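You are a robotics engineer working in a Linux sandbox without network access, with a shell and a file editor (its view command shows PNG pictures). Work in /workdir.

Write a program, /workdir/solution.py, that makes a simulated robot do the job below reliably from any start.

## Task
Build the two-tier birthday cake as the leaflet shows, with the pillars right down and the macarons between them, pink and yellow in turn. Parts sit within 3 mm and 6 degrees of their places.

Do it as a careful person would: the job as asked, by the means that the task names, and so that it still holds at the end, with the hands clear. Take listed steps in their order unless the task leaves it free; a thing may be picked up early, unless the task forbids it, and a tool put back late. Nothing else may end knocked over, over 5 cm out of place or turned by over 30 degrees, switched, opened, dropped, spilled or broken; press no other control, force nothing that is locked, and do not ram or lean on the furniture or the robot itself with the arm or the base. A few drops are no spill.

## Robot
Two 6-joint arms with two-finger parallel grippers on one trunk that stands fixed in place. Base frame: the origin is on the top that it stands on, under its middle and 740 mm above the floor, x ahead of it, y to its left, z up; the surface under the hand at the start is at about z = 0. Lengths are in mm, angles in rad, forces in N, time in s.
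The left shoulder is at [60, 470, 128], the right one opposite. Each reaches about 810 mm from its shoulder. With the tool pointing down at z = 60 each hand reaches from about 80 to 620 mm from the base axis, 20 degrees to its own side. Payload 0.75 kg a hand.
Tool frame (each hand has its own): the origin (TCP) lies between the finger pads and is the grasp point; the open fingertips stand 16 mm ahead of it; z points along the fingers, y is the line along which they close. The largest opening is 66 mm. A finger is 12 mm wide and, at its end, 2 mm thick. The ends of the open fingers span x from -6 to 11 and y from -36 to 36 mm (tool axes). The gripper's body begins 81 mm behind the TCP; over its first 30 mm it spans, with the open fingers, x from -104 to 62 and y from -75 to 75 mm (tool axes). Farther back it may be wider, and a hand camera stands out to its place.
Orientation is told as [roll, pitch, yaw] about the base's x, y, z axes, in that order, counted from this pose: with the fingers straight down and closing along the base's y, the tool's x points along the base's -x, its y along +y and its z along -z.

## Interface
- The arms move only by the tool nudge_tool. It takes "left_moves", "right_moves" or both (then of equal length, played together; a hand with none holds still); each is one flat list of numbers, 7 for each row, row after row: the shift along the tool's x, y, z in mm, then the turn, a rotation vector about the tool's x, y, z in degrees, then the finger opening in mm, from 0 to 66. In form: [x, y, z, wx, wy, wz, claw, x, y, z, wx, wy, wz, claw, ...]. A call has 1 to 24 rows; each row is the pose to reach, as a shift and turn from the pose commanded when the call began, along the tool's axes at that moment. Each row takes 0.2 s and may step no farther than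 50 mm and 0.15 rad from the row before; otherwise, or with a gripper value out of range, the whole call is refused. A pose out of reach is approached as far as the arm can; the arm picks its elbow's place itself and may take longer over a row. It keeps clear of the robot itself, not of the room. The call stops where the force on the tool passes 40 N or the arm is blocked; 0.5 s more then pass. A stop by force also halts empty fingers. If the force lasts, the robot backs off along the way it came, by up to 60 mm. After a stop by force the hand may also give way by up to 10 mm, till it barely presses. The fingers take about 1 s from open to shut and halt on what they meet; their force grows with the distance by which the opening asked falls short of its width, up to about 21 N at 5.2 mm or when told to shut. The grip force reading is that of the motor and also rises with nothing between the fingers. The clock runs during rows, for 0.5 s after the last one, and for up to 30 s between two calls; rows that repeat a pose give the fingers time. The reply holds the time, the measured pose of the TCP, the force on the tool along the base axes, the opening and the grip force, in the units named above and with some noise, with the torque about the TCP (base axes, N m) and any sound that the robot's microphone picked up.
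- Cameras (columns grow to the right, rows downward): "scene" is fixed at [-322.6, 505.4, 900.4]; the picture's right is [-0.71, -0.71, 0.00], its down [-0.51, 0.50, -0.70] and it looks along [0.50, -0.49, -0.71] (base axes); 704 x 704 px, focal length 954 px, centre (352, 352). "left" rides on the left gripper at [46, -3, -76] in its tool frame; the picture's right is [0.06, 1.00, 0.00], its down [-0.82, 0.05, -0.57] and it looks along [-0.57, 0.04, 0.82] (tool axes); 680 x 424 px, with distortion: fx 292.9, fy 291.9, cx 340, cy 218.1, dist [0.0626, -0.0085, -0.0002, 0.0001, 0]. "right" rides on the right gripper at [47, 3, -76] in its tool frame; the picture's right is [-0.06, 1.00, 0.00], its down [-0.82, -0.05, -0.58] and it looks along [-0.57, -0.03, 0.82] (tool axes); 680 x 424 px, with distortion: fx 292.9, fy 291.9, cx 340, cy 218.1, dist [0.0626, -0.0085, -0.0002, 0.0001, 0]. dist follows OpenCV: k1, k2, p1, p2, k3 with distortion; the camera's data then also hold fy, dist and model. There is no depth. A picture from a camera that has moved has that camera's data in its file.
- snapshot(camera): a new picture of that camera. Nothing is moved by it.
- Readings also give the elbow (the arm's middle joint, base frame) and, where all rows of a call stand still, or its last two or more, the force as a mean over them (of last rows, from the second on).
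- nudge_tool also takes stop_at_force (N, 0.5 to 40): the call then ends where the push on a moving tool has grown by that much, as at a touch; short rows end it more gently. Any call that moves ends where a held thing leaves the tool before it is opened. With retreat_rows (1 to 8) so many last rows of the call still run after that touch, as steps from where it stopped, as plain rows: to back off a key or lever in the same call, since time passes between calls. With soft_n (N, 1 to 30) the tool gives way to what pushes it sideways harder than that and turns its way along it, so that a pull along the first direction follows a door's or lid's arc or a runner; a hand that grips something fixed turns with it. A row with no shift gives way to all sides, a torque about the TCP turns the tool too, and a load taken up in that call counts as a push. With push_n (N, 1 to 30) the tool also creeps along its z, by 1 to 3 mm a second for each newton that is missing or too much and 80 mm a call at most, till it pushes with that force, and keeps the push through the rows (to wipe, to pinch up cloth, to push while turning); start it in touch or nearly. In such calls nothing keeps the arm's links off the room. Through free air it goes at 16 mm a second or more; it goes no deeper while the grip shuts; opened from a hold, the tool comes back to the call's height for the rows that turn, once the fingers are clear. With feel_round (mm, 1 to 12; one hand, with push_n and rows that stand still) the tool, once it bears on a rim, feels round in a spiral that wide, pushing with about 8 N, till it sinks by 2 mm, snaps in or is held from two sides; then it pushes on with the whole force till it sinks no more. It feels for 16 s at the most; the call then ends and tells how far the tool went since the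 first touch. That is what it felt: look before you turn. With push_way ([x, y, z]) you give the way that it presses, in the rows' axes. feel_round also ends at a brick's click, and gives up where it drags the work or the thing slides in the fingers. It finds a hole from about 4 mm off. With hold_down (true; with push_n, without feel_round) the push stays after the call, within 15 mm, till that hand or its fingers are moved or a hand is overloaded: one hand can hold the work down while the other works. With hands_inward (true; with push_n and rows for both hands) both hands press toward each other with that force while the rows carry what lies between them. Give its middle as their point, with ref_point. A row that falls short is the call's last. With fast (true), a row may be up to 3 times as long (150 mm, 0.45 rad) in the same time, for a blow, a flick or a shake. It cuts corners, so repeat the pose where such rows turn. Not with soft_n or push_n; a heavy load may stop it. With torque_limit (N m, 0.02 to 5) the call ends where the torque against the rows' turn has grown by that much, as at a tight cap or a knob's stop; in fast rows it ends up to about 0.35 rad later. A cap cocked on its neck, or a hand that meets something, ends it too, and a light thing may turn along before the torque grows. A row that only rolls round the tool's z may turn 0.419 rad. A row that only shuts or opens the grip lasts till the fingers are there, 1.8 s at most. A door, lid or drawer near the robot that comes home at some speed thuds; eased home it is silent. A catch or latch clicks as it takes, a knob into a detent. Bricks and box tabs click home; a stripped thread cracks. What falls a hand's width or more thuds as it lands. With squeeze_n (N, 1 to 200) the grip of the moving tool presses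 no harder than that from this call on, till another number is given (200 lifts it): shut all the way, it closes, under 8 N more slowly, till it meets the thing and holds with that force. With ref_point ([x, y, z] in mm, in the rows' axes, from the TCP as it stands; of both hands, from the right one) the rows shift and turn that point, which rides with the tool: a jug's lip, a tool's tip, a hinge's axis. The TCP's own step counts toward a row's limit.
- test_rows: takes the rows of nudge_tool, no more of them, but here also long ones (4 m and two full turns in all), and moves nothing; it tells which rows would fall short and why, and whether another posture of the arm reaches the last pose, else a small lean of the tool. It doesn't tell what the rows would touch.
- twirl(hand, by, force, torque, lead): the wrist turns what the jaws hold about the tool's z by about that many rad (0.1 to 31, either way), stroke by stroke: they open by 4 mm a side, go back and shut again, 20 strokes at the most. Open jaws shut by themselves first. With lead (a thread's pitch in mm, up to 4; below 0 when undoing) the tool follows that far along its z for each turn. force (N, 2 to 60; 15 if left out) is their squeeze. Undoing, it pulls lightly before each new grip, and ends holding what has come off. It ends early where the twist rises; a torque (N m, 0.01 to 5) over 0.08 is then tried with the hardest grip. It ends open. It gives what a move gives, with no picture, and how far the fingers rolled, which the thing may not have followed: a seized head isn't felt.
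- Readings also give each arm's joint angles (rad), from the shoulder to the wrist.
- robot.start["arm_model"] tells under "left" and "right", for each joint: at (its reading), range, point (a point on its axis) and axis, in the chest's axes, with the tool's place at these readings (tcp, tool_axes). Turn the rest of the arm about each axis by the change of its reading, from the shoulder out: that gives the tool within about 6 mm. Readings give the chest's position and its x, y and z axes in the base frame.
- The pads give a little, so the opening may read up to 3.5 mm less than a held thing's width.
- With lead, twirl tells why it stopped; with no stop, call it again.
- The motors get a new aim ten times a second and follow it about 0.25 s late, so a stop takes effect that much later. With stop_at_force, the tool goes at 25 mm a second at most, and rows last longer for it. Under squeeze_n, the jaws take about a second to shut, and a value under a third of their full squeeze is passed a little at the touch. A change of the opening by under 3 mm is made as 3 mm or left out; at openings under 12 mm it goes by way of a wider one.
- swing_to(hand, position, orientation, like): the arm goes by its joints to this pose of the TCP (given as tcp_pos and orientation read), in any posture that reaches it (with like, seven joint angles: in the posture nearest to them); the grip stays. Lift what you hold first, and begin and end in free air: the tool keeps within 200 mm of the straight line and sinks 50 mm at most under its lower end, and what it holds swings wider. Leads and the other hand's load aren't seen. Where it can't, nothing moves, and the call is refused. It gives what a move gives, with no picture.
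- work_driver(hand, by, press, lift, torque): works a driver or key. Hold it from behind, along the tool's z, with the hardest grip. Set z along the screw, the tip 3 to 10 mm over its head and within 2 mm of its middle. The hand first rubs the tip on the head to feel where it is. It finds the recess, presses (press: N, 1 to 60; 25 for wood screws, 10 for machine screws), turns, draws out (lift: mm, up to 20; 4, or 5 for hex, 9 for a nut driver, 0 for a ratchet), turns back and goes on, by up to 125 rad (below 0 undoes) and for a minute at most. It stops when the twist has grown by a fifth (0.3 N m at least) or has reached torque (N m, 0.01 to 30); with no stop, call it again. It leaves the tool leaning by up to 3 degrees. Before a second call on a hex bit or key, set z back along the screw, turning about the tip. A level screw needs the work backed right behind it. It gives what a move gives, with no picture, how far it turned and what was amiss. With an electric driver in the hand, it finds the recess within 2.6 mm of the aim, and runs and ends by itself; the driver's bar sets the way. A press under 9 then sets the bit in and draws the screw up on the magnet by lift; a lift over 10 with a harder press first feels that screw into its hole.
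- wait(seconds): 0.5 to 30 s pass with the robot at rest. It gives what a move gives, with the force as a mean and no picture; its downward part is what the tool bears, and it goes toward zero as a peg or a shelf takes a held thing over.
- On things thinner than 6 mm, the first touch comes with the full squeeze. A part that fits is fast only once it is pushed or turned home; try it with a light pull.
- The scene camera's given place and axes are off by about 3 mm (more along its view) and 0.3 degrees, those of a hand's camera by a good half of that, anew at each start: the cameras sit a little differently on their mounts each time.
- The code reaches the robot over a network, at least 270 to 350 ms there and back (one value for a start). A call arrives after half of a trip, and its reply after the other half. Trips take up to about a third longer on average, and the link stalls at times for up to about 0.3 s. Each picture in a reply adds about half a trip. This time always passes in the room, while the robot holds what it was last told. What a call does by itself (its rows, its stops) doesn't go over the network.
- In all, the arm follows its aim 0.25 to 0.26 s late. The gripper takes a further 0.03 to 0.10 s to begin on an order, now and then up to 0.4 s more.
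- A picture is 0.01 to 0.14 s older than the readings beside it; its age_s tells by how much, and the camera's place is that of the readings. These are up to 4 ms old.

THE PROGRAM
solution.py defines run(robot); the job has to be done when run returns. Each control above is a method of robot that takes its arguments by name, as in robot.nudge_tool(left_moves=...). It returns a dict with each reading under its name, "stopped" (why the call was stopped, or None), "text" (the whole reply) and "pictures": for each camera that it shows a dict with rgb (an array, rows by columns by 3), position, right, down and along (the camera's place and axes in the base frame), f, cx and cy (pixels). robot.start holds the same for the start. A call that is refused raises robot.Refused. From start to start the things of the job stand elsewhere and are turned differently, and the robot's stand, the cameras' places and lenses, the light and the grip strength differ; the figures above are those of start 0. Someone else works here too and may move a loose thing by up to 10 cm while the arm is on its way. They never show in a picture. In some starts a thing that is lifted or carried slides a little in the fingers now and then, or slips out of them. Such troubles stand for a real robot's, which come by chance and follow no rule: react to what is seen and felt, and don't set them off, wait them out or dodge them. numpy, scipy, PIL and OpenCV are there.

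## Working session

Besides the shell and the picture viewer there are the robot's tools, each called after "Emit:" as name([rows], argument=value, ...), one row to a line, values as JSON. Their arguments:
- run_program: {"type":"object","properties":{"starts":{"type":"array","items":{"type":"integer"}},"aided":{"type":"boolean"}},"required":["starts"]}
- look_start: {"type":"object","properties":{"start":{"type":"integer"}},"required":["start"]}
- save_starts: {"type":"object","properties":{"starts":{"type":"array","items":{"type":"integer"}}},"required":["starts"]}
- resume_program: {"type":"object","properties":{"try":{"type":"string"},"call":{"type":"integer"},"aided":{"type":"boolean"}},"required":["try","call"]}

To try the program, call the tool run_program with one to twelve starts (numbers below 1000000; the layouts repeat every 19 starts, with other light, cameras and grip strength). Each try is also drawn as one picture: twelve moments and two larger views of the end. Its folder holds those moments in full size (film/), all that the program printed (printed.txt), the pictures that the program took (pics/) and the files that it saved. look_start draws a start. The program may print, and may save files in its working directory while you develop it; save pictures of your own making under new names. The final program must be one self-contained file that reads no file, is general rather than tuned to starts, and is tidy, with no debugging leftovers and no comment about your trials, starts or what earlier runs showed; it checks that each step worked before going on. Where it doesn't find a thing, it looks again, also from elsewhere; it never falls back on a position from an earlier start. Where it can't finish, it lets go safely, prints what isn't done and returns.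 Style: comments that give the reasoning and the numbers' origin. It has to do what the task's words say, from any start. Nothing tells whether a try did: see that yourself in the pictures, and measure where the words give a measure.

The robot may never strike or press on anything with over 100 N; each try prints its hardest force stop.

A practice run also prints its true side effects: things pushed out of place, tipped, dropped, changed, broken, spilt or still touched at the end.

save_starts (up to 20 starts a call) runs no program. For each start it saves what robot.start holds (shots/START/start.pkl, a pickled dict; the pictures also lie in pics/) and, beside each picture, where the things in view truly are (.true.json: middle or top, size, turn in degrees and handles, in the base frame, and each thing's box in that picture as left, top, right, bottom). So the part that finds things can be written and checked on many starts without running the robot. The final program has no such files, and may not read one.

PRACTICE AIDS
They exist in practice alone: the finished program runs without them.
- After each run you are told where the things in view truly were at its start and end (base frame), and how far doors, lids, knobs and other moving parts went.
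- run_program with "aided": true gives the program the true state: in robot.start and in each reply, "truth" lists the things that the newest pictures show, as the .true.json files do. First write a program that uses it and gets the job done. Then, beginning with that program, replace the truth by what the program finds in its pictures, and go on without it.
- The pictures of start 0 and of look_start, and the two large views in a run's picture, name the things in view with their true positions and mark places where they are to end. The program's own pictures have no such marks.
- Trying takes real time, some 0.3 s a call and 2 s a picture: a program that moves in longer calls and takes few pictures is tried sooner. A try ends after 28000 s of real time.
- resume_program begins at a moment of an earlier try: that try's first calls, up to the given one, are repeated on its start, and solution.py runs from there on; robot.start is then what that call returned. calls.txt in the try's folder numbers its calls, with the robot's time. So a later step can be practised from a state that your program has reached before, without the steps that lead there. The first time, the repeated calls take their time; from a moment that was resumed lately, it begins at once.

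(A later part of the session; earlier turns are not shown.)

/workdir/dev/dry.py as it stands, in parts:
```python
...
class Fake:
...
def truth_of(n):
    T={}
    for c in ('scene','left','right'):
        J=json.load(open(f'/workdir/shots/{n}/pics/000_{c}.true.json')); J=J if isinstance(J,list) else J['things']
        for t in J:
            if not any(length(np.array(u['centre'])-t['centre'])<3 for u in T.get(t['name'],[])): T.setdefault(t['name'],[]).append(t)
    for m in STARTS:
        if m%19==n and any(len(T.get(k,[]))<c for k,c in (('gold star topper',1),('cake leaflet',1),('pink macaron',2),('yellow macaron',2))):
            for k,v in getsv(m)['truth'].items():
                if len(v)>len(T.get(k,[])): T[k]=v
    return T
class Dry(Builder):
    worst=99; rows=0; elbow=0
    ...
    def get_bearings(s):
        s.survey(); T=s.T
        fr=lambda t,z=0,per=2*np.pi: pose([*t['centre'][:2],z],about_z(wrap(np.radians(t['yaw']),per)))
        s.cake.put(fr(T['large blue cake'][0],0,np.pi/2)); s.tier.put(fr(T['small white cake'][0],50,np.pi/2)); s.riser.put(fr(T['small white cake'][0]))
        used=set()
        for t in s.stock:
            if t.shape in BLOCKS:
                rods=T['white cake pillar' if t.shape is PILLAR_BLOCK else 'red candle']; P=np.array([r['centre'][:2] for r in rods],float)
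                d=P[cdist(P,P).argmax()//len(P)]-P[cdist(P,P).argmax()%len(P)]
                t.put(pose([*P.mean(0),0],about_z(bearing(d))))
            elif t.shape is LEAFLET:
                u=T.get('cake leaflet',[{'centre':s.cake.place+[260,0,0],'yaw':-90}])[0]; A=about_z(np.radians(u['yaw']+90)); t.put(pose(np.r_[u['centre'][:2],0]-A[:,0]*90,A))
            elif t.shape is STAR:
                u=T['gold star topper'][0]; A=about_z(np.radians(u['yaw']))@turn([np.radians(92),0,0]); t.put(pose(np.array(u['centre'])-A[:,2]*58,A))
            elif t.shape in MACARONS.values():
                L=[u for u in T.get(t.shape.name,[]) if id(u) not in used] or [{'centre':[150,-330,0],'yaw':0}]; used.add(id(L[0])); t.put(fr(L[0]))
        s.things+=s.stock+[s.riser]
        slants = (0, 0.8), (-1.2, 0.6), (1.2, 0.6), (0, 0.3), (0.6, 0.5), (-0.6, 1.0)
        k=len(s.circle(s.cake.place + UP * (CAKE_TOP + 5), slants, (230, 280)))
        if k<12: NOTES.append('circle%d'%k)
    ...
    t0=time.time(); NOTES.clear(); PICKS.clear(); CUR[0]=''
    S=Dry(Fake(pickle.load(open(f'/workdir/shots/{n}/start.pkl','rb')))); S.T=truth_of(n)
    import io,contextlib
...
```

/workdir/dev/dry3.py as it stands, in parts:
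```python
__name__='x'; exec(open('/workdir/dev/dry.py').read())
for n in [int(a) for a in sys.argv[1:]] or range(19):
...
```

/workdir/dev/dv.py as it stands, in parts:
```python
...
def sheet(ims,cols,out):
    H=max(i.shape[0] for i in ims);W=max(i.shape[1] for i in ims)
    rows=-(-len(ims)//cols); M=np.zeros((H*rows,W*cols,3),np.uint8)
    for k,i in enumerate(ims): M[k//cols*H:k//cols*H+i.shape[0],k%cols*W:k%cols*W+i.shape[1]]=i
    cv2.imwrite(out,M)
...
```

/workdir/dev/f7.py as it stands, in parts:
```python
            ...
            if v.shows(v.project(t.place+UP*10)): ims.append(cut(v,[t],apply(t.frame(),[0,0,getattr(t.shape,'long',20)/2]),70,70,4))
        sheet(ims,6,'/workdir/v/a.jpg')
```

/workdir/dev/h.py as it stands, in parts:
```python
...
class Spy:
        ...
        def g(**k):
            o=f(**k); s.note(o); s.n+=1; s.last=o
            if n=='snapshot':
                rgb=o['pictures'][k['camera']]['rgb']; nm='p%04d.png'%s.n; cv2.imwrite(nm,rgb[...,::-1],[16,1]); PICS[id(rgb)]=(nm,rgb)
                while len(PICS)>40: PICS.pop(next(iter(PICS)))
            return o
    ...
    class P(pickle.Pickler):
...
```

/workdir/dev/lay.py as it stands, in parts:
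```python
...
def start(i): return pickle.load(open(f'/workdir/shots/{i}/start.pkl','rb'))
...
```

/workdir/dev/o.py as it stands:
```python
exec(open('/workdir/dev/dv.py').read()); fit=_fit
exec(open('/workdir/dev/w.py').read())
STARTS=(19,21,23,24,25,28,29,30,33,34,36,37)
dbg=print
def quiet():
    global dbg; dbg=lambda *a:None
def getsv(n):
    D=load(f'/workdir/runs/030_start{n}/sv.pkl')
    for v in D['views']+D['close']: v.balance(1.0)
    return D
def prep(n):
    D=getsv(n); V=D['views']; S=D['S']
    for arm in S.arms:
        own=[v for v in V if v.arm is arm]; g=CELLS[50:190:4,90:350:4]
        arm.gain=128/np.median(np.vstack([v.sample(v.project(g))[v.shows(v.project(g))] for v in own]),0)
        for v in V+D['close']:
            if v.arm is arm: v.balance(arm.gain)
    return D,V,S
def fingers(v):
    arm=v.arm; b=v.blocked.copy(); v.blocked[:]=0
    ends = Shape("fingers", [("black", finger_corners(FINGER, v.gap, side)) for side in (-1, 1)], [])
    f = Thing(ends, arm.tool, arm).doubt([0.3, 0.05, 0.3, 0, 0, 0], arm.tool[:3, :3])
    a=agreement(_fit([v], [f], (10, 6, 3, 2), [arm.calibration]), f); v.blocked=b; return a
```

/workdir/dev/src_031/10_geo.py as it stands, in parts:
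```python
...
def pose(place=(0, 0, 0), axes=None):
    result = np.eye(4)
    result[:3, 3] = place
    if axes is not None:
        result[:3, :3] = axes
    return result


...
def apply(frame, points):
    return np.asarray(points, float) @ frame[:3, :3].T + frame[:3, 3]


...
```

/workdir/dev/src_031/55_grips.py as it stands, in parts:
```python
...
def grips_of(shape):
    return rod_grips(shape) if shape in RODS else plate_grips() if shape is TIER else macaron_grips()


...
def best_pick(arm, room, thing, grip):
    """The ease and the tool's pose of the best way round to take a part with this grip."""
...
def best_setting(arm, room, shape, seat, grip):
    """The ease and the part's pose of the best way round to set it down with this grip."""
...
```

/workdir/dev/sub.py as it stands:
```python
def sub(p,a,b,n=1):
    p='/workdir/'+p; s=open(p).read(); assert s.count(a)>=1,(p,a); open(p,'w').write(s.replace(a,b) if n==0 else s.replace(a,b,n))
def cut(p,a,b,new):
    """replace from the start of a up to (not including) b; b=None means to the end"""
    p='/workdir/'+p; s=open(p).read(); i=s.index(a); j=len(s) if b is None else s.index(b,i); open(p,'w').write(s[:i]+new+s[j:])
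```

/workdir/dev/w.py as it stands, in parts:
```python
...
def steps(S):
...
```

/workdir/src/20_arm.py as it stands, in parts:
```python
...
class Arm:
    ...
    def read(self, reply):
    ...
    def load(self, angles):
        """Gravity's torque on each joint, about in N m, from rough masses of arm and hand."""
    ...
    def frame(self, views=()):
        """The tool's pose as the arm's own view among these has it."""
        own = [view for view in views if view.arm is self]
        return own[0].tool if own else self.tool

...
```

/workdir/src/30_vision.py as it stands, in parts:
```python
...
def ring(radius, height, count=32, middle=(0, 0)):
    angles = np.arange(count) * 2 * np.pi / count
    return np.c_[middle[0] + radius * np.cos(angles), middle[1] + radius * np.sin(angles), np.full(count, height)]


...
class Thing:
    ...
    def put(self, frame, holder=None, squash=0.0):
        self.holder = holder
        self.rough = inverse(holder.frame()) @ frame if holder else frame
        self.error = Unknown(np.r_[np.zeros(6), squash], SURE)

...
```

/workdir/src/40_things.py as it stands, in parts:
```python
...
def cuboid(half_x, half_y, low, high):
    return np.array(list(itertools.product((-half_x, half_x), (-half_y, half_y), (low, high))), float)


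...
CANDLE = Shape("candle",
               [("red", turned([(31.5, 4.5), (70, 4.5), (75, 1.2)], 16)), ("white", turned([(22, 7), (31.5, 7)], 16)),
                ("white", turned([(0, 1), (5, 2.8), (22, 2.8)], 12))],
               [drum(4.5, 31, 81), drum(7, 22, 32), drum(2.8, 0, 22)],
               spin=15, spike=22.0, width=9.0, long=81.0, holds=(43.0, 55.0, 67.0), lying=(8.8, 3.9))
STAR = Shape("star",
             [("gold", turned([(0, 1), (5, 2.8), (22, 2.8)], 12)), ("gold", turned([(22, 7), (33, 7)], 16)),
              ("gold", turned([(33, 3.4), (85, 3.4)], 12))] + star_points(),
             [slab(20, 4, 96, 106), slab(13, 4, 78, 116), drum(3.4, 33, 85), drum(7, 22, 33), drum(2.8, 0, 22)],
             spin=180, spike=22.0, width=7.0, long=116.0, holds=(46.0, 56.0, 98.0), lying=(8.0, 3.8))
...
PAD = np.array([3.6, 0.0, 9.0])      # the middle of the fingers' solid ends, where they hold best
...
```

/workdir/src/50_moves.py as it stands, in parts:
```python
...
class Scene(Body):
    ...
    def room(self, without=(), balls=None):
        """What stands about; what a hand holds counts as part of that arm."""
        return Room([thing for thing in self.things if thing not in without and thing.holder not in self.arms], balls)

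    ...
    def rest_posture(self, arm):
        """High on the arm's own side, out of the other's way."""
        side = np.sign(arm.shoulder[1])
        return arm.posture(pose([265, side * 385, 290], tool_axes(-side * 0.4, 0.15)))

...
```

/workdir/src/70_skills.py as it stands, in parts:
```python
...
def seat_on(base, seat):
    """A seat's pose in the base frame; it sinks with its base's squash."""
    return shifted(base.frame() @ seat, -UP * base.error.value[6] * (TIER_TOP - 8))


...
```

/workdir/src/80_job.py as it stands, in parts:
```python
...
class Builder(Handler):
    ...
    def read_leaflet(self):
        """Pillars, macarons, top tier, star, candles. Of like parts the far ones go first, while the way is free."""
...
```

```bash
cd /workdir; cat > dev/dry4.py <<'E'
__name__='x'; exec(open('/workdir/dev/dry.py').read())
def scene(n,upto):
    S=Dry(Fake(pickle.load(open(f'/workdir/shots/{n}/start.pkl','rb')))); S.T=truth_of(n); S.survey=lambda:None; S.circle=lambda *a:[]; S.get_bearings(); S.steps=S.read_leaflet()
    for st in S.steps[:upto]:
        t=[t for t in S.things if t.shape is st.shape and t.holder is not st.base][0]; t.put(seat_on(st.base,st.seat),st.base); st.part=t
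    for a in S.arms: a.angles=S.rest_posture(a)
    return S
def gname(g):
    p=apply(g,PAD); sp=abs(g[1,1])<.5
    return 'h%.0f%s%.0f'%(p[2],'s' if sp else 'l',np.degrees(np.arctan2(-g[2,0],-g[2,2])))
if len(sys.argv)>2:
  k=int(sys.argv[1])
  for n in [int(a) for a in sys.argv[2:]]:
    S=scene(n,k); st=S.steps[k]; seat=seat_on(st.base,st.seat); things=[t for t in S.things if t.shape is st.shape and t.holder is not st.base]
    print('==',n,'seat',seat[:3,3],'thing',things[0].place,things[0].frame()[:3,2])
    for arm in S.arms:
        f=lambda L:' '.join('%s:%.0f'%x for x in L if x[1]>-99)
        print(arm.side[0],'set ',f([(gname(g),best_setting(arm,S.room(things),st.shape,seat,g)[0]) for g in grips_of(st.shape)]))
        print(arm.side[0],'pick',f([(gname(g),max(best_pick(arm,S.room([t]),t,g)[0] for t in things)) for g in grips_of(st.shape)]))
E
python3 dev/dry4.py 9 2 10 14 15 0 | cut -c1-420
```

```text
== 2 seat [292. -92. 146.] thing [454.52 -24.95   8.02] [ 0.63 -0.78 -0.03]
l set  h46l-60:9 h46l-45:9 h46l30:10 h46l45:10 h46l58:9 h46l75:7 h46s-60:9 h46s75:8 h56l-60:9 h56l-45:9 h56l45:10 h56l58:9 h56l75:8 h56l90:4 h56s-60:9 h56s75:9 h56s90:4 h98l-60:9 h98l-45:9 h98l45:10 h98l58:9 h98l75:9 h98l90:9
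l pick 
r set  h46l-60:9 h46l-45:9 h46l-0:10 h46l15:10 h46l30:10 h46l45:9 h46l58:9 h46l75:8 h46s-60:9 h46s45:9 h46s58:9 h46s75:8 h56l-60:9 h56l-45:9 h56l-0:10 h56l15:10 h56l30:10 h56l45:9 h56l58:9 h56l75:9 h56l90:3 h56s-60:9 h56s58:9 h56s75:9 h56s90:4 h98l-60:9 h98l-45:9 h98l-0:10 h98l15:10 h98l30:10 h98l45:9 h98l58:9 h98l75:9 h98l90:8
r pick 
== 10 seat [319. -40. 146.] thing [360.05 254.59   8.02] [-0.83  0.56 -0.03]
l set  h46l-60:9 h46l-45:9 h46l30:10 h46l45:10 h46l58:9 h46l75:7 h46s-60:9 h46s45:9 h46s58:9 h46s75:8 h56l-60:9 h56l-45:9 h56l30:10 h56l45:10 h56l58:9 h56l75:9 h56l90:4 h56s-60:9 h56s58:9 h56s75:9 h56s90:4 h98l-60:9 h98l-45:9 h98l30:10 h98l45:10 h98l58:9 h98l75:9 h98l90:8
l pick 
r set  h46l-60:9 h46l-45:9 h46l-0:9 h46l15:10 h46l30:10 h46l45:9 h46l58:9 h46l75:8 h46s-60:9 h46s45:9 h46s58:9 h46s75:8 h56l-60:9 h56l-45:9 h56l15:10 h56l30:10 h56l45:9 h56l58:9 h56l75:9 h56l90:4 h56s-60:9 h56s58:9 h56s75:9 h56s90:4 h98l-60:9 h98l-45:9 h98l15:10 h98l30:10 h98l45:9 h98l58:9 h98l75:9 h98l90:9
r pick 
== 14 seat [203. -37. 146.] thing [377.69 310.68   8.02] [-0.62 -0.79 -0.03]
l set  h46l-60:8 h46l-45:9 h46l15:10 h46l30:10 h46l45:9 h46l58:8 h46l75:6 h46s45:9 h56l-60:8 h56l-45:9 h56l15:10 h56l30:10 h56l45:10 h56l58:8 h56l75:8 h56l90:3 h98l-60:8 h98l-45:9 h98l30:10 h98l45:10 h98l58:9 h98l75:8 h98l90:8
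l pick h46s90:7 h56s90:7
r set  h46l-60:7 h46l-45:8 h46l-0:10 h46l15:10 h46l30:10 h46l45:9 h46l58:7 h46l75:6 h46s45:9 h56l-60:7 h56l-45:9 h56l-0:10 h56l15:10 h56l30:10 h56l45:9 h56l58:7 h56l75:7 h56l90:3 h98l-60:7 h98l-45:9 h98l-0:10 h98l15:10 h98l30:10 h98l45:10 h98l58:8 h98l75:7 h98l90:8
r pick 
== 15 seat [254. -12. 146.] thing [281.99 374.01   8.02] [-0.71  0.71 -0.03]
l set  h46l-60:7 h46l-45:9 h46l15:10 h46l30:10 h46l45:9 h46l58:8 h46l75:6 h46s-60:9 h46s45:9 h46s58:9 h46s75:8 h56l-60:7 h56l-45:9 h56l15:10 h56l30:10 h56l45:9 h56l58:8 h56l75:7 h56l90:3 h56s-60:9 h56s58:9 h56s75:9 h98l-60:8 h98l-45:9 h98l15:10 h98l30:10 h98l45:10 h98l58:8 h98l75:7 h98l90:8
l pick h46s90:7 h56s90:7
r set  h46l-60:9 h46l-45:9 h46l-0:9 h46l15:10 h46l30:10 h46l45:9 h46l58:9 h46l75:8 h46s-60:9 h46s45:9 h46s58:9 h46s75:8 h56l-60:9 h56l-45:9 h56l15:10 h56l30:10 h56l45:9 h56l58:9 h56l75:9 h56l90:4 h56s-60:9 h56s58:9 h56s75:9 h98l-60:9 h98l-45:9 h98l15:10 h98l30:10 h98l45:10 h98l58:9 h98l75:9 h98l90:8
r pick 
== 0 seat [265. -46. 146.] thing [208.98 349.07   8.02] [ 0.03  1.   -0.03]
l set  h46l-60:8 h46l-45:9 h46l15:10 h46l30:10 h46l45:10 h46l58:8 h46l75:7 h46s-60:9 h46s45:9 h46s58:9 h46s75:8 h56l-60:8 h56l-45:9 h56l30:10 h56l45:10 h56l58:8 h56l75:8 h56l90:3 h56s-60:9 h56s58:9 h56s75:9 h98l-60:8 h98l-45:9 h98l30:10 h98l45:10 h98l58:9 h98l75:8 h98l90:8
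l pick h46s75:1 h46s90:7 h56s75:1 h56s90:7
r set  h46l-60:9 h46l-45:9 h46l-0:10 h46l15:10 h46l30:10 h46l45:9 h46l58:9 h46l75:7 h46s-60:9 h46s45:9 h46s58:9 h46s75:8 h56l-60:9 h56l-45:9 h56l-0:10 h56l15:10 h56l30:10 h56l45:9 h56l58:9 h56l75:9 h56l90:3 h56s-60:9 h56s58:9 h56s75:9 h56s90:4 h98l-60:9 h98l-45:9 h98l15:10 h98l30:10 h98l45:10 h98l58:9 h98l75:9 h98l90:8
r pick 
```

```bash
cd /workdir; python3 - <<'E'
exec(open('dev/sub.py').read())
sub('dev/dry.py',"t.put(pose(np.r_[u['centre'][:2],0]-A[:,0]*90,A))","t.put(pose(np.r_[u['centre'][:2],0]-A[:,0]*90,A))\n                if s.T['n'] in LEAF: t.put(pose([*LEAF[s.T['n']],0],A))")
sub('dev/dry.py',"    return T\nclass Dry","    T['n']=n\n    return T\nLEAF={0:(461,-138),2:(571,-26),4:(532,8),5:(451,-53),6:(535,27),9:(542,150),10:(550,-40),11:(502,-91),14:(387,34),15:(519,0),17:(569,32),18:(408,103)}\nclass Dry")
E
cat > dev/dry5.py <<'E'
import sys; A=sys.argv[1:]; sys.argv=sys.argv[:1]; exec(open('/workdir/dev/dry4.py').read())
ims=[]
for n in map(int,A):
    S=scene(n,9); im=np.full((420,420,3),255,np.uint8); P=lambda p:np.int32(np.c_[520-p[:,1],560-p[:,0]]*.75)
    for t in S.things:
        for seat,(hx,hy,r,hh) in t.shape.solids:
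            c=(cuboid(hx,hy,-hh,hh)[:,None]+ring(r,0,16)).reshape(-1,3); cv2.polylines(im,[cv2.convexHull(P(apply(t.frame()@seat,c)))],True,(0,0,200) if t.shape is CANDLE else (0,150,200) if t.shape is STAR else (0,0,0))
    cv2.putText(im,str(n),(5,20),0,.7,(0,0,255),2); ims.append(im)
sheet(ims,4,'/workdir/v/a.jpg')
E
python3 dev/dry5.py 0 2 10 14 15 18 3 1
```

```text
(no output)
```

View /workdir/v/a.jpg

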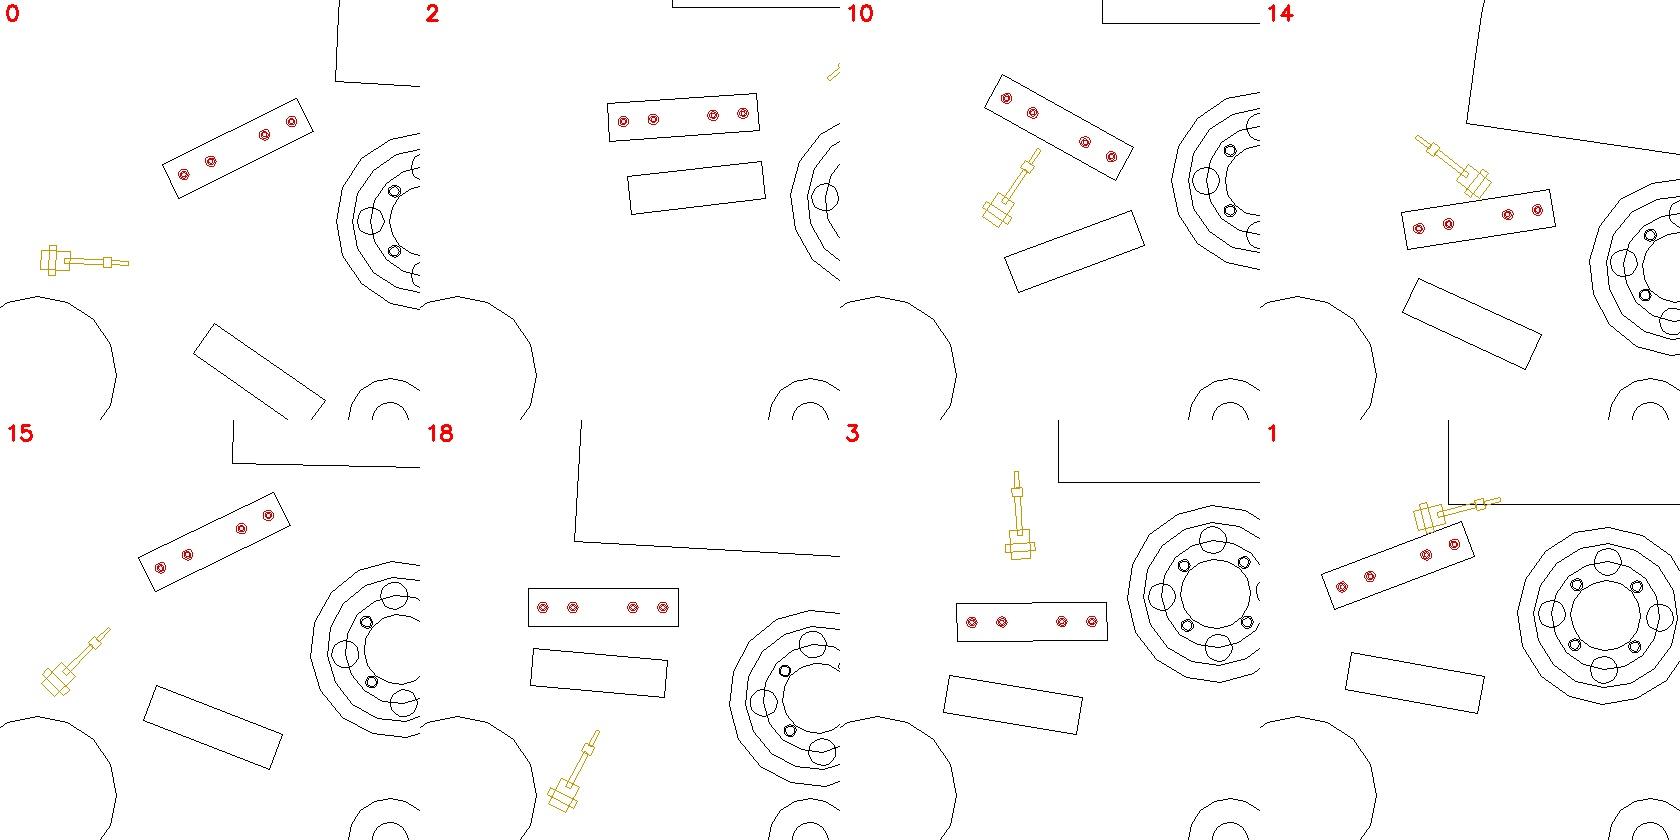

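```bash
cd /workdir; ls; ls src dev; wc -l src/*; cat build.sh
```

```text
build.sh
dev
pics
runs
shots
solution.py
src
start0
tab.py
v
v_list.txt
dev:
a1.py
a10.py
a11.py
a12.py
a13.py
a14.py
a15.py
a16.py
a17.py
a18.py
a19.py
a2.py
a20.py
a3.py
a4.py
a5.py
a6.py
a7.py
a8.py
a9.py
ana.py
arg.txt
b1.py
b2.py
b3.py
b4.py
b5.py
b6.py
b7.py
b8.py
c1.py
c2.py
crop.py
dry.py
dry2.py
dry3.py
dry4.py
dry5.py
dv.py
e1.py
e10.py
e11.py
e12.py
e2.py
e3.py
e4.py
e5.py
e6.py
e7.py
e8.py
e9.py
f1.py
f2.py
f3.py
f4.py
f5.py
f6.py
f7.py
f8.py
fits.py
full.py
h.py
lay.py
lint.py
mont.py
o.py
res.py
resume.txt
show.sh
src_031
sub.py
sv.py
t0.py
t1.py
t2.py
w.py
w1.py
w2.py
xlib.py

src:
10_geo.py
20_arm.py
30_vision.py
40_things.py
50_moves.py
55_grips.py
60_find.py
70_skills.py
80_job.py
   115 src/10_geo.py
   309 src/20_arm.py
   354 src/30_vision.py
   233 src/40_things.py
   172 src/50_moves.py
   199 src/55_grips.py
   220 src/60_find.py
   333 src/70_skills.py
   147 src/80_job.py
  2082 total
#!/bin/sh
# build.sh            -> final solution.py from src (dbg lines stripped)
# build.sh dev/x.py   -> src + dev harness + experiment
cd /workdir
if [ -z "$1" ]; then cat src/*.py | grep -v '^ *dbg(' > solution.py; else cat src/*.py dev/h.py "$@" > solution.py; fi
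python3 -c "import ast;ast.parse(open('/workdir/solution.py').read())" && wc -l solution.py
```

```bash
cd /workdir; cat src/10_geo.py src/20_arm.py
```

```text
import copy
import itertools

import cv2
import numpy as np
from scipy.spatial.distance import cdist
from scipy.spatial.transform import Rotation

# ------------------------------------------------------------------------------------------------
# Geometry. A pose is a 4 x 4 matrix; lengths are in mm.
# ------------------------------------------------------------------------------------------------

UP = np.array([0.0, 0.0, 1.0])
FINGERS_DOWN = np.diag([-1.0, 1.0, -1.0])      # the tool's axes at the orientation [0, 0, 0]
NONE = (-np.inf, None)                         # the score and the choice where there is no choice


def turn(vector):
    return cv2.Rodrigues(np.asarray(vector, float))[0]


def turn_of(matrix):
    return Rotation.from_matrix(matrix[:3, :3]).as_rotvec()


def pose(place=(0, 0, 0), axes=None):
    result = np.eye(4)
    result[:3, 3] = place
    if axes is not None:
        result[:3, :3] = axes
    return result


def inverse(frame):
    return pose(-frame[:3, :3].T @ frame[:3, 3], frame[:3, :3].T)


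def apply(frame, points):
    return np.asarray(points, float) @ frame[:3, :3].T + frame[:3, 3]


def shifted(frame, shift):
    return pose(frame[:3, 3] + shift, frame[:3, :3])


def small(six):
    """The pose of a shift (first three) and a rotation vector (last three)."""
    return pose(six[:3], turn(six[3:]))


def about_z(angle):
    return turn(UP * angle)


def heading(angle):
    return np.array([np.cos(angle), np.sin(angle), 0.0])


def bearing(vector):
    return np.arctan2(vector[1], vector[0])


def wrap(angle, period=2 * np.pi):
    return (angle + period / 2) % period - period / 2


def length(vector):
    return float(np.linalg.norm(vector))


def unit(vector):
    return np.asarray(vector, float) / max(length(vector), 1e-9)


def squared_up(axes):
    """The rotation nearest to axes that were given with few digits."""
    left, _, right = np.linalg.svd(np.asarray(axes, float))
    return left @ right


def angle_about(axis, start, end):
    """The turn about the axis that brings one direction as near as can be to another."""
    return np.arctan2(axis @ np.cross(start, end), start @ end - (start @ axis) * (end @ axis))


def between(start, end, part):
    swing = turn_of(end[:3, :3] @ start[:3, :3].T)
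    return pose(start[:3, 3] + part * (end[:3, 3] - start[:3, 3]), turn(swing * part) @ start[:3, :3])


def tool_axes(yaw, lean=0.0):
    """Fingers down, closing across the heading `yaw`, their tips leaning toward it by `lean`."""
    return about_z(yaw) @ turn([0, -lean, 0]) @ FINGERS_DOWN


def best(choices):
    """The (score, choice) pair with the highest score."""
    return max([NONE, *choices], key=lambda choice: choice[0])


class Unknown:
    """A few numbers to be estimated, with what is believed about them so far."""

    def __init__(self, value, spread):
        self.value = np.array(value, float)
        self.loosen(spread)

    def loosen(self, spread):
        self.cov = np.diag(np.broadcast_to(np.square(spread, dtype=float), self.value.shape))

    @property
    def spread(self):
        return np.sqrt(np.diag(self.cov))


# ------------------------------------------------------------------------------------------------
# The arms
# ------------------------------------------------------------------------------------------------

JOINTS = [0, 1, 3, 4, 5, 6]       # of the seven angles in a reading, the third is no joint
WIDE_OPEN = 66.0
SPARE_REACH = 14.0                # the last of the reach is kept for sag and corrections

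# A joint comes to rest short of its command by its friction, and beyond it by its sag (rad, the
# sag per unit of Arm.load). These are starting values; each arm learns the rest as it moves.
FRICTION = np.array([5.0, 12.0, 8.0, 3.0, 3.0, 5.0]) * 1e-3
SAG = np.array([0.0, 2.8, 3.3, 15.0, 5.0, 0.0]) * 1e-3
# A joint is left alone where its move would shift the fingers by under about a quarter of a mm.
DEAD_BAND = np.array([0.5, 0.6, 0.8, 1.5, 1.5, 4.0]) * 1e-3

# How far an arm truly is from its readings: six joint offsets (rad, largest at the wrist), the
# give of shoulder, elbow and wrist under their load, and the seat of the camera (the given
# "good half" of 3 mm and 0.3 degrees). The usual values are this robot's, as its cameras see it.
USUAL_CALIBRATION = np.r_[np.zeros(7), -0.0013, 0.005, 0, -1.0, np.zeros(4)]
CALIBRATION_SPREAD = np.r_[np.radians([0.9, 0.7, 0.8, 2.0, 2.0, 3.0]), 0.001, 0.002, 0.008,
                           1.5, 1.5, 2.0, np.radians([0.2, 0.2, 0.2])]


class Arm:
    """Kinematics of one arm, what it truly does, and what it was last told."""

    def __init__(self, side, start):
        model = start["arm_model"][side]
        chest = pose(start["chest position"], squared_up(np.transpose(start["chest axes"])))
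        self.side = side
        self.points = apply(chest, np.array(model["point"])[JOINTS])
        self.axes = np.array([unit(chest[:3, :3] @ model["axis"][j]) for j in JOINTS])
        self.zero = np.array(model["at"])[JOINTS]
        self.limits = np.array(model["range"])[JOINTS]
        self.home = chest @ pose(model["tcp"], squared_up(np.transpose(model["tool_axes"])))
        self.shoulder = self.points[1]
        self.wrist = apply(inverse(self.home), self.points[4])
        self.calibration = Unknown(USUAL_CALIBRATION, CALIBRATION_SPREAD)
        self.bias = np.zeros(6)                 # what the last picture showed beyond the calibration
        self.opening = WIDE_OPEN
        self.held = None
        self.gain = 1.0                         # what makes the work top grey in its camera
        self.way = np.zeros(6)                  # the way that each joint last moved
        self.learned = np.zeros((2, 6))         # what the friction model misses, down and up
        self.read(start)
        self.command = self.angles.copy()
        self.mounts = []
        self.note_mount(start["pictures"][side])

    def read(self, reply):
        side = self.side
        axes = Rotation.from_euler("xyz", reply[side + "_orientation"]).as_matrix() @ FINGERS_DOWN
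        self.read_pose = pose(reply[side + "_tcp_pos"], axes)
        # The tool's pose has more digits than the joint angles, so these are taken from it.
        self.angles = self.solve(self.read_pose, np.array(reply[side + "_joint angles"])[JOINTS], self.as_read)
        self.force = np.array(reply[side + "_contact_force"])
        # Around a held thing the pads give, and the fingers stand wider than they read.
        self.gap = max(reply[side + "_opening"], self.held.shape.width + 1 if self.held else 0)
        self.read_gap = reply[side + "_opening"]

    def note_mount(self, picture):
        """The camera's given place on the hand, as the median over the pictures so far."""
        mount = inverse(self.read_pose) @ given_pose(picture)
        self.mounts.append(np.r_[mount[:3, 3], turn_of(mount)])
        self.mount = small(np.median(self.mounts, axis=0))

    def chain(self, angles):
        """The tool's pose, and a point and the axis of each joint."""
        axes, shift = np.eye(3), np.zeros(3)
        points, lines = np.empty((6, 3)), np.empty((6, 3))
        for j in range(6):
            points[j], lines[j] = axes @ self.points[j] + shift, axes @ self.axes[j]
            step = turn(lines[j] * (angles[j] - self.zero[j]))
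            axes, shift = step @ axes, step @ (shift - points[j]) + points[j]
        return pose(shift, axes) @ self.home, points, lines

    def load(self, angles):
        """Gravity's torque on each joint, about in N m, from rough masses of arm and hand."""
        tool, points, lines = self.chain(angles)
        torque = np.zeros(6)
        for middle, mass, last in (((points[1] + points[2]) / 2, 0.8, 2), ((points[2] + points[4]) / 2, 0.7, 3),
                                   (apply(tool, [0, 0, -120]), 0.8, 6)):
            arms = middle - points[:last]
            torque[:last] += mass * (lines[:last, 1] * arms[:, 0] - lines[:last, 0] * arms[:, 1]) / 100
        return torque

    def as_read(self, angles):
        return self.chain(angles)

    def calibrated(self, angles):
        value = self.calibration.value
        give = np.array([0, value[6], value[7], value[8], value[8], 0])
        return self.chain(angles + value[:6] + give * self.load(angles))

    def truly(self, angles):
        tool, points, lines = self.calibrated(angles)
        return tool @ small(self.bias), points, lines

    @property
    def tool(self):
        """Where the tool truly is."""
        return self.truly(self.angles)[0]

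    @property
    def keeps_level(self):
        """The top tier only hangs in the fingers; an arm that has it must not swing about."""
        return self.held is not None and self.held.shape is TIER

    def frame(self, views=()):
        """The tool's pose as the arm's own view among these has it."""
        own = [view for view in views if view.arm is self]
        return own[0].tool if own else self.tool

    @property
    def camera(self):
        """The camera's true pose in the tool's frame."""
        return self.mount @ small(self.calibration.value[9:])

    def solve(self, goal, seed, model=None):
        """Joint angles near the seed that bring the tool to the goal, or as near as they can."""
        angles = np.array(seed, float)
        weight = np.array([1, 1, 1, 200, 200, 200.0])
        for _ in range(30):
            tool, points, lines = (model or self.truly)(angles)
            miss = np.r_[goal[:3, 3] - tool[:3, 3], turn_of(goal[:3, :3] @ tool[:3, :3].T)] * weight
            if length(miss) < 0.02:
                break
            slope = np.vstack([np.cross(lines, tool[:3, 3] - points).T, lines.T]) * weight[:, None]
            step = np.linalg.solve(slope.T @ slope + np.eye(6), slope.T @ miss)
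            angles = np.clip(angles + step * min(1, 0.4 / np.abs(step).max()), *self.limits.T)
        return angles

    def posture(self, goal):
        """The joint angles, elbow up, for a pose of the tool; None where the arm is not at ease.

        This is the closed form for the arm as read, which is near enough to plan with.
        """
        wrist = apply(goal, self.wrist) - self.shoulder
        upper, fore = self.points[2] - self.shoulder, self.points[4] - self.points[2]
        if not 150 < length(wrist) < length(upper) + length(fore) - SPARE_REACH or length(wrist[:2]) < 70:
            return None
        bend = np.arccos((wrist @ wrist - upper @ upper - fore @ fore) / (2 * length(upper) * length(fore)))
        steps = np.zeros(6)
        steps[0] = angle_about(self.axes[0], upper + fore, wrist)
        steps[2] = bend - angle_about(self.axes[2], upper, fore)
        swing, elbow = turn(self.axes[0] * steps[0]), turn(self.axes[2] * steps[2])
        steps[1] = angle_about(self.axes[1], upper + elbow @ fore, swing.T @ wrist)
        rest = (swing @ turn(self.axes[1] * steps[1]) @ elbow).T @ goal[:3, :3] @ self.home[:3, :3].T
        steps[4] = np.arccos(np.clip(self.axes[3] @ rest @ self.axes[5], -1, 1)) - self.zero[4]
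        pitch = turn(self.axes[4] * steps[4])
        steps[3] = angle_about(self.axes[3], pitch @ self.axes[5], rest @ self.axes[5])
        rest = (turn(self.axes[3] * steps[3]) @ pitch).T @ rest
        steps[5] = angle_about(self.axes[5], self.axes[4], rest @ self.axes[4])
        angles = wrap(self.zero + steps)
        # Clear of the joints' ends, and of the straight wrist, where two of them spin wildly.
        inside = (angles > self.limits[:, 0] + 0.12) & (angles < self.limits[:, 1] - 0.12)
        return angles if inside.all() and angles[4] > 0.3 else None

    def line(self, corners, seed=None):
        """The postures along straight lines through these poses, from the seed's posture on."""
        postures = [self.angles if seed is None else seed]
        start = self.truly(postures[0])[0]
        for end in corners:
            count = int(span(start, end) / 20) + 1
            for k in range(count):
                postures.append(self.solve(between(start, end, (k + 1) / count), postures[-1]))
            start = end
        return postures

    def paced(self, postures, step):
        """Postures along a way, the tool at most `step` mm on from each to the next, easing in and out."""
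        fine = np.vstack([postures[0]] + [np.linspace(a, b, int(np.abs(b - a).max() / 0.1) + 2)[1:]
                                          for a, b in zip(postures, postures[1:])])
        tools = [self.chain(angles)[0] for angles in fine]
        legs = np.maximum([span(a, b) for a, b in zip(tools, tools[1:])], 180 * np.abs(np.diff(fine, axis=0)).max(1))
        marks = np.r_[0, np.cumsum(legs + 1e-6)]
        count = int(np.ceil(marks[-1] / step))
        speeds = np.r_[0.5, np.ones(count - 1), 0.6, 0.25] if count > 1 else np.ones(1 + (marks[-1] > 5))
        ways = np.cumsum(speeds) / speeds.sum() * marks[-1]
        return np.transpose([np.interp(ways, marks, column) for column in fine.T])

    def lead(self, angles, way):
        """How far the command has to be ahead of these angles for a joint that moves this way."""
        learned = np.where(way > 0, self.learned[1], np.where(way < 0, self.learned[0], self.learned.mean(0)))
        return FRICTION * way - SAG * self.load(angles) + learned

    def commands(self, postures):
        """The joint commands under which the arm goes through these postures."""
        aim, way = self.angles.copy(), self.way.copy()
        # A joint that goes on the same way keeps the lead that it has now: if it stuck short of
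        # its last aim, it is thereby pushed harder.
        rest = np.clip(self.command - aim - self.lead(aim, way),
                       -0.6 * FRICTION - 0.004 * (way < 0), 0.6 * FRICTION + 0.004 * (way >= 0))
        result = []
        for wanted in postures:
            step = wanted - aim
            moves = np.abs(step) > DEAD_BAND
            rest = np.where(moves & (np.sign(step) != way), 0.0, rest * np.exp(-np.abs(step) / 0.2))
            way, aim = np.where(moves, np.sign(step), way), np.where(moves, wanted, aim)
            result.append(aim + self.lead(aim, way) + rest)
        return result, way

    def learn(self, before):
        """After a free move: note how much lead the joints that did move have turned out to need."""
        miss = self.command - self.angles - self.lead(self.angles, self.way)
        for j in np.flatnonzero(np.abs(self.angles - before) > 0.006):
            self.learned[int(self.way[j] > 0), j] += 0.3 * np.clip(miss[j], -FRICTION[j], FRICTION[j])


def given_pose(picture):
    return pose(picture["position"], squared_up(np.transpose([picture["right"], picture["down"], picture["along"]])))


def span(start, end):
    """The way between two poses in mm; a turn counts as the arc of a point 280 mm out."""
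    return max(length(end[:3, 3] - start[:3, 3]), 280 * length(turn_of(inverse(start) @ end)))


class Body:
    """Both arms: turns true poses into rows, and pictures into views."""

    def __init__(self, robot):
        self.robot = robot
        self.left, self.right = self.arms = Arm("left", robot.start), Arm("right", robot.start)

    def other(self, arm):
        return self.right if arm is self.left else self.left

    def take(self, reply):
        for arm in self.arms:
            arm.read(reply)
        return reply

    def anchor(self, arm):
        """Rows count from the commanded pose, which no reading tells; a swing to the spot sets it."""
        arm.way = np.zeros(6)
        arm.command = arm.angles + arm.lead(arm.angles, arm.way)
        goal = arm.chain(arm.command)[0]
        orientation = Rotation.from_matrix(goal[:3, :3] @ FINGERS_DOWN).as_euler("xyz")
        try:
            self.take(self.robot.swing_to(hand=arm.side, position=goal[:3, 3].tolist(), orientation=orientation.tolist(),
                                          like=np.insert(arm.angles, 2, 0.0).tolist()))
        except self.robot.Refused:
            # It refuses in touch with things. After a stop there, the robot counts from the measured pose.
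            arm.command = arm.angles.copy()

    def play(self, plans, **options):
        """Sends lists of joint commands, one list an arm. Returns the last reply."""
        count = max(len(plan) for plan in plans.values())
        steps = [{arm: plan[min(k, len(plan) - 1)] for arm, plan in plans.items()} for k in range(count)]
        rows, last = [], {arm: arm.command for arm in plans}
        for step in steps:
            # A row may step 50 mm and 0.15 rad at most.
            jumps = [inverse(arm.chain(last[arm])[0]) @ arm.chain(step[arm])[0] for arm in plans]
            parts = int(max(max(length(jump[:3, 3]) / 46, length(turn_of(jump)) / 0.138) for jump in jumps)) + 1
            rows += [{arm: last[arm] + (step[arm] - last[arm]) * (k + 1) / parts for arm in plans} for k in range(parts)]
            last = step
        for batch in np.array_split(rows, -(-len(rows) // 24)):
            moves = {}
            for arm in plans:
                back = inverse(arm.chain(arm.command)[0])
                shifts = [back @ arm.chain(row[arm])[0] for row in batch]
                moves[arm.side + "_moves"] = [float(v) for shift in shifts
                                              for v in (*shift[:3, 3], *np.degrees(turn_of(shift)), arm.opening)]
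            reply = self.take(self.robot.nudge_tool(**moves, **options))
            for arm in plans:
                arm.command = batch[-1][arm]
            if reply["stopped"]:
                dbg('   STOPPED', reply['stopped'], self.robot.n)
                for arm in plans:
                    self.anchor(arm)
                break
        return reply

    def follow(self, arm, legs, **options):
        """Takes an arm along legs of (postures, mm a row). Returns whether it ran to the end."""
        before = arm.angles
        plan, arm.way = arm.commands(np.vstack([arm.paced(*leg) for leg in legs]))
        if self.play({arm: plan}, **options)["stopped"]:
            return False
        arm.learn(before)
        return True

    def move(self, arm, *corners, step=25.0, **options):
        """Takes the true tool along straight lines through these poses."""
        return self.follow(arm, [(arm.line(corners), step)], **options)

    def settle(self, arm, goal, point=(0, 0, 0), sideways=0.8, upright=2.0, tries=5):
        """Corrects until a point of the tool is this near to its place. Returns what is left."""
        for attempt in range(tries + 1):
            miss = apply(goal, point) - apply(arm.tool, point)
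            if attempt == tries or (length(miss[:2]) <= sideways and abs(miss[2]) <= upright):
                return miss
            self.move(arm, goal, step=12.0)

    def grip(self, arm, opening, rows=1, **options):
        """Works the fingers alone. A limit on their squeeze lasts until another is given."""
        arm.opening = opening
        return self.play({arm: [arm.command] * rows}, **options)

    def look(self, arm):
        picture = self.robot.snapshot(camera=arm.side)["pictures"][arm.side]
        arm.note_mount(picture)
        view = View(picture, arm.gain, arm)
        for body in arm_bodies(arm, True) + arm_bodies(self.other(arm), False):
            view.cover(body)
        return view
```

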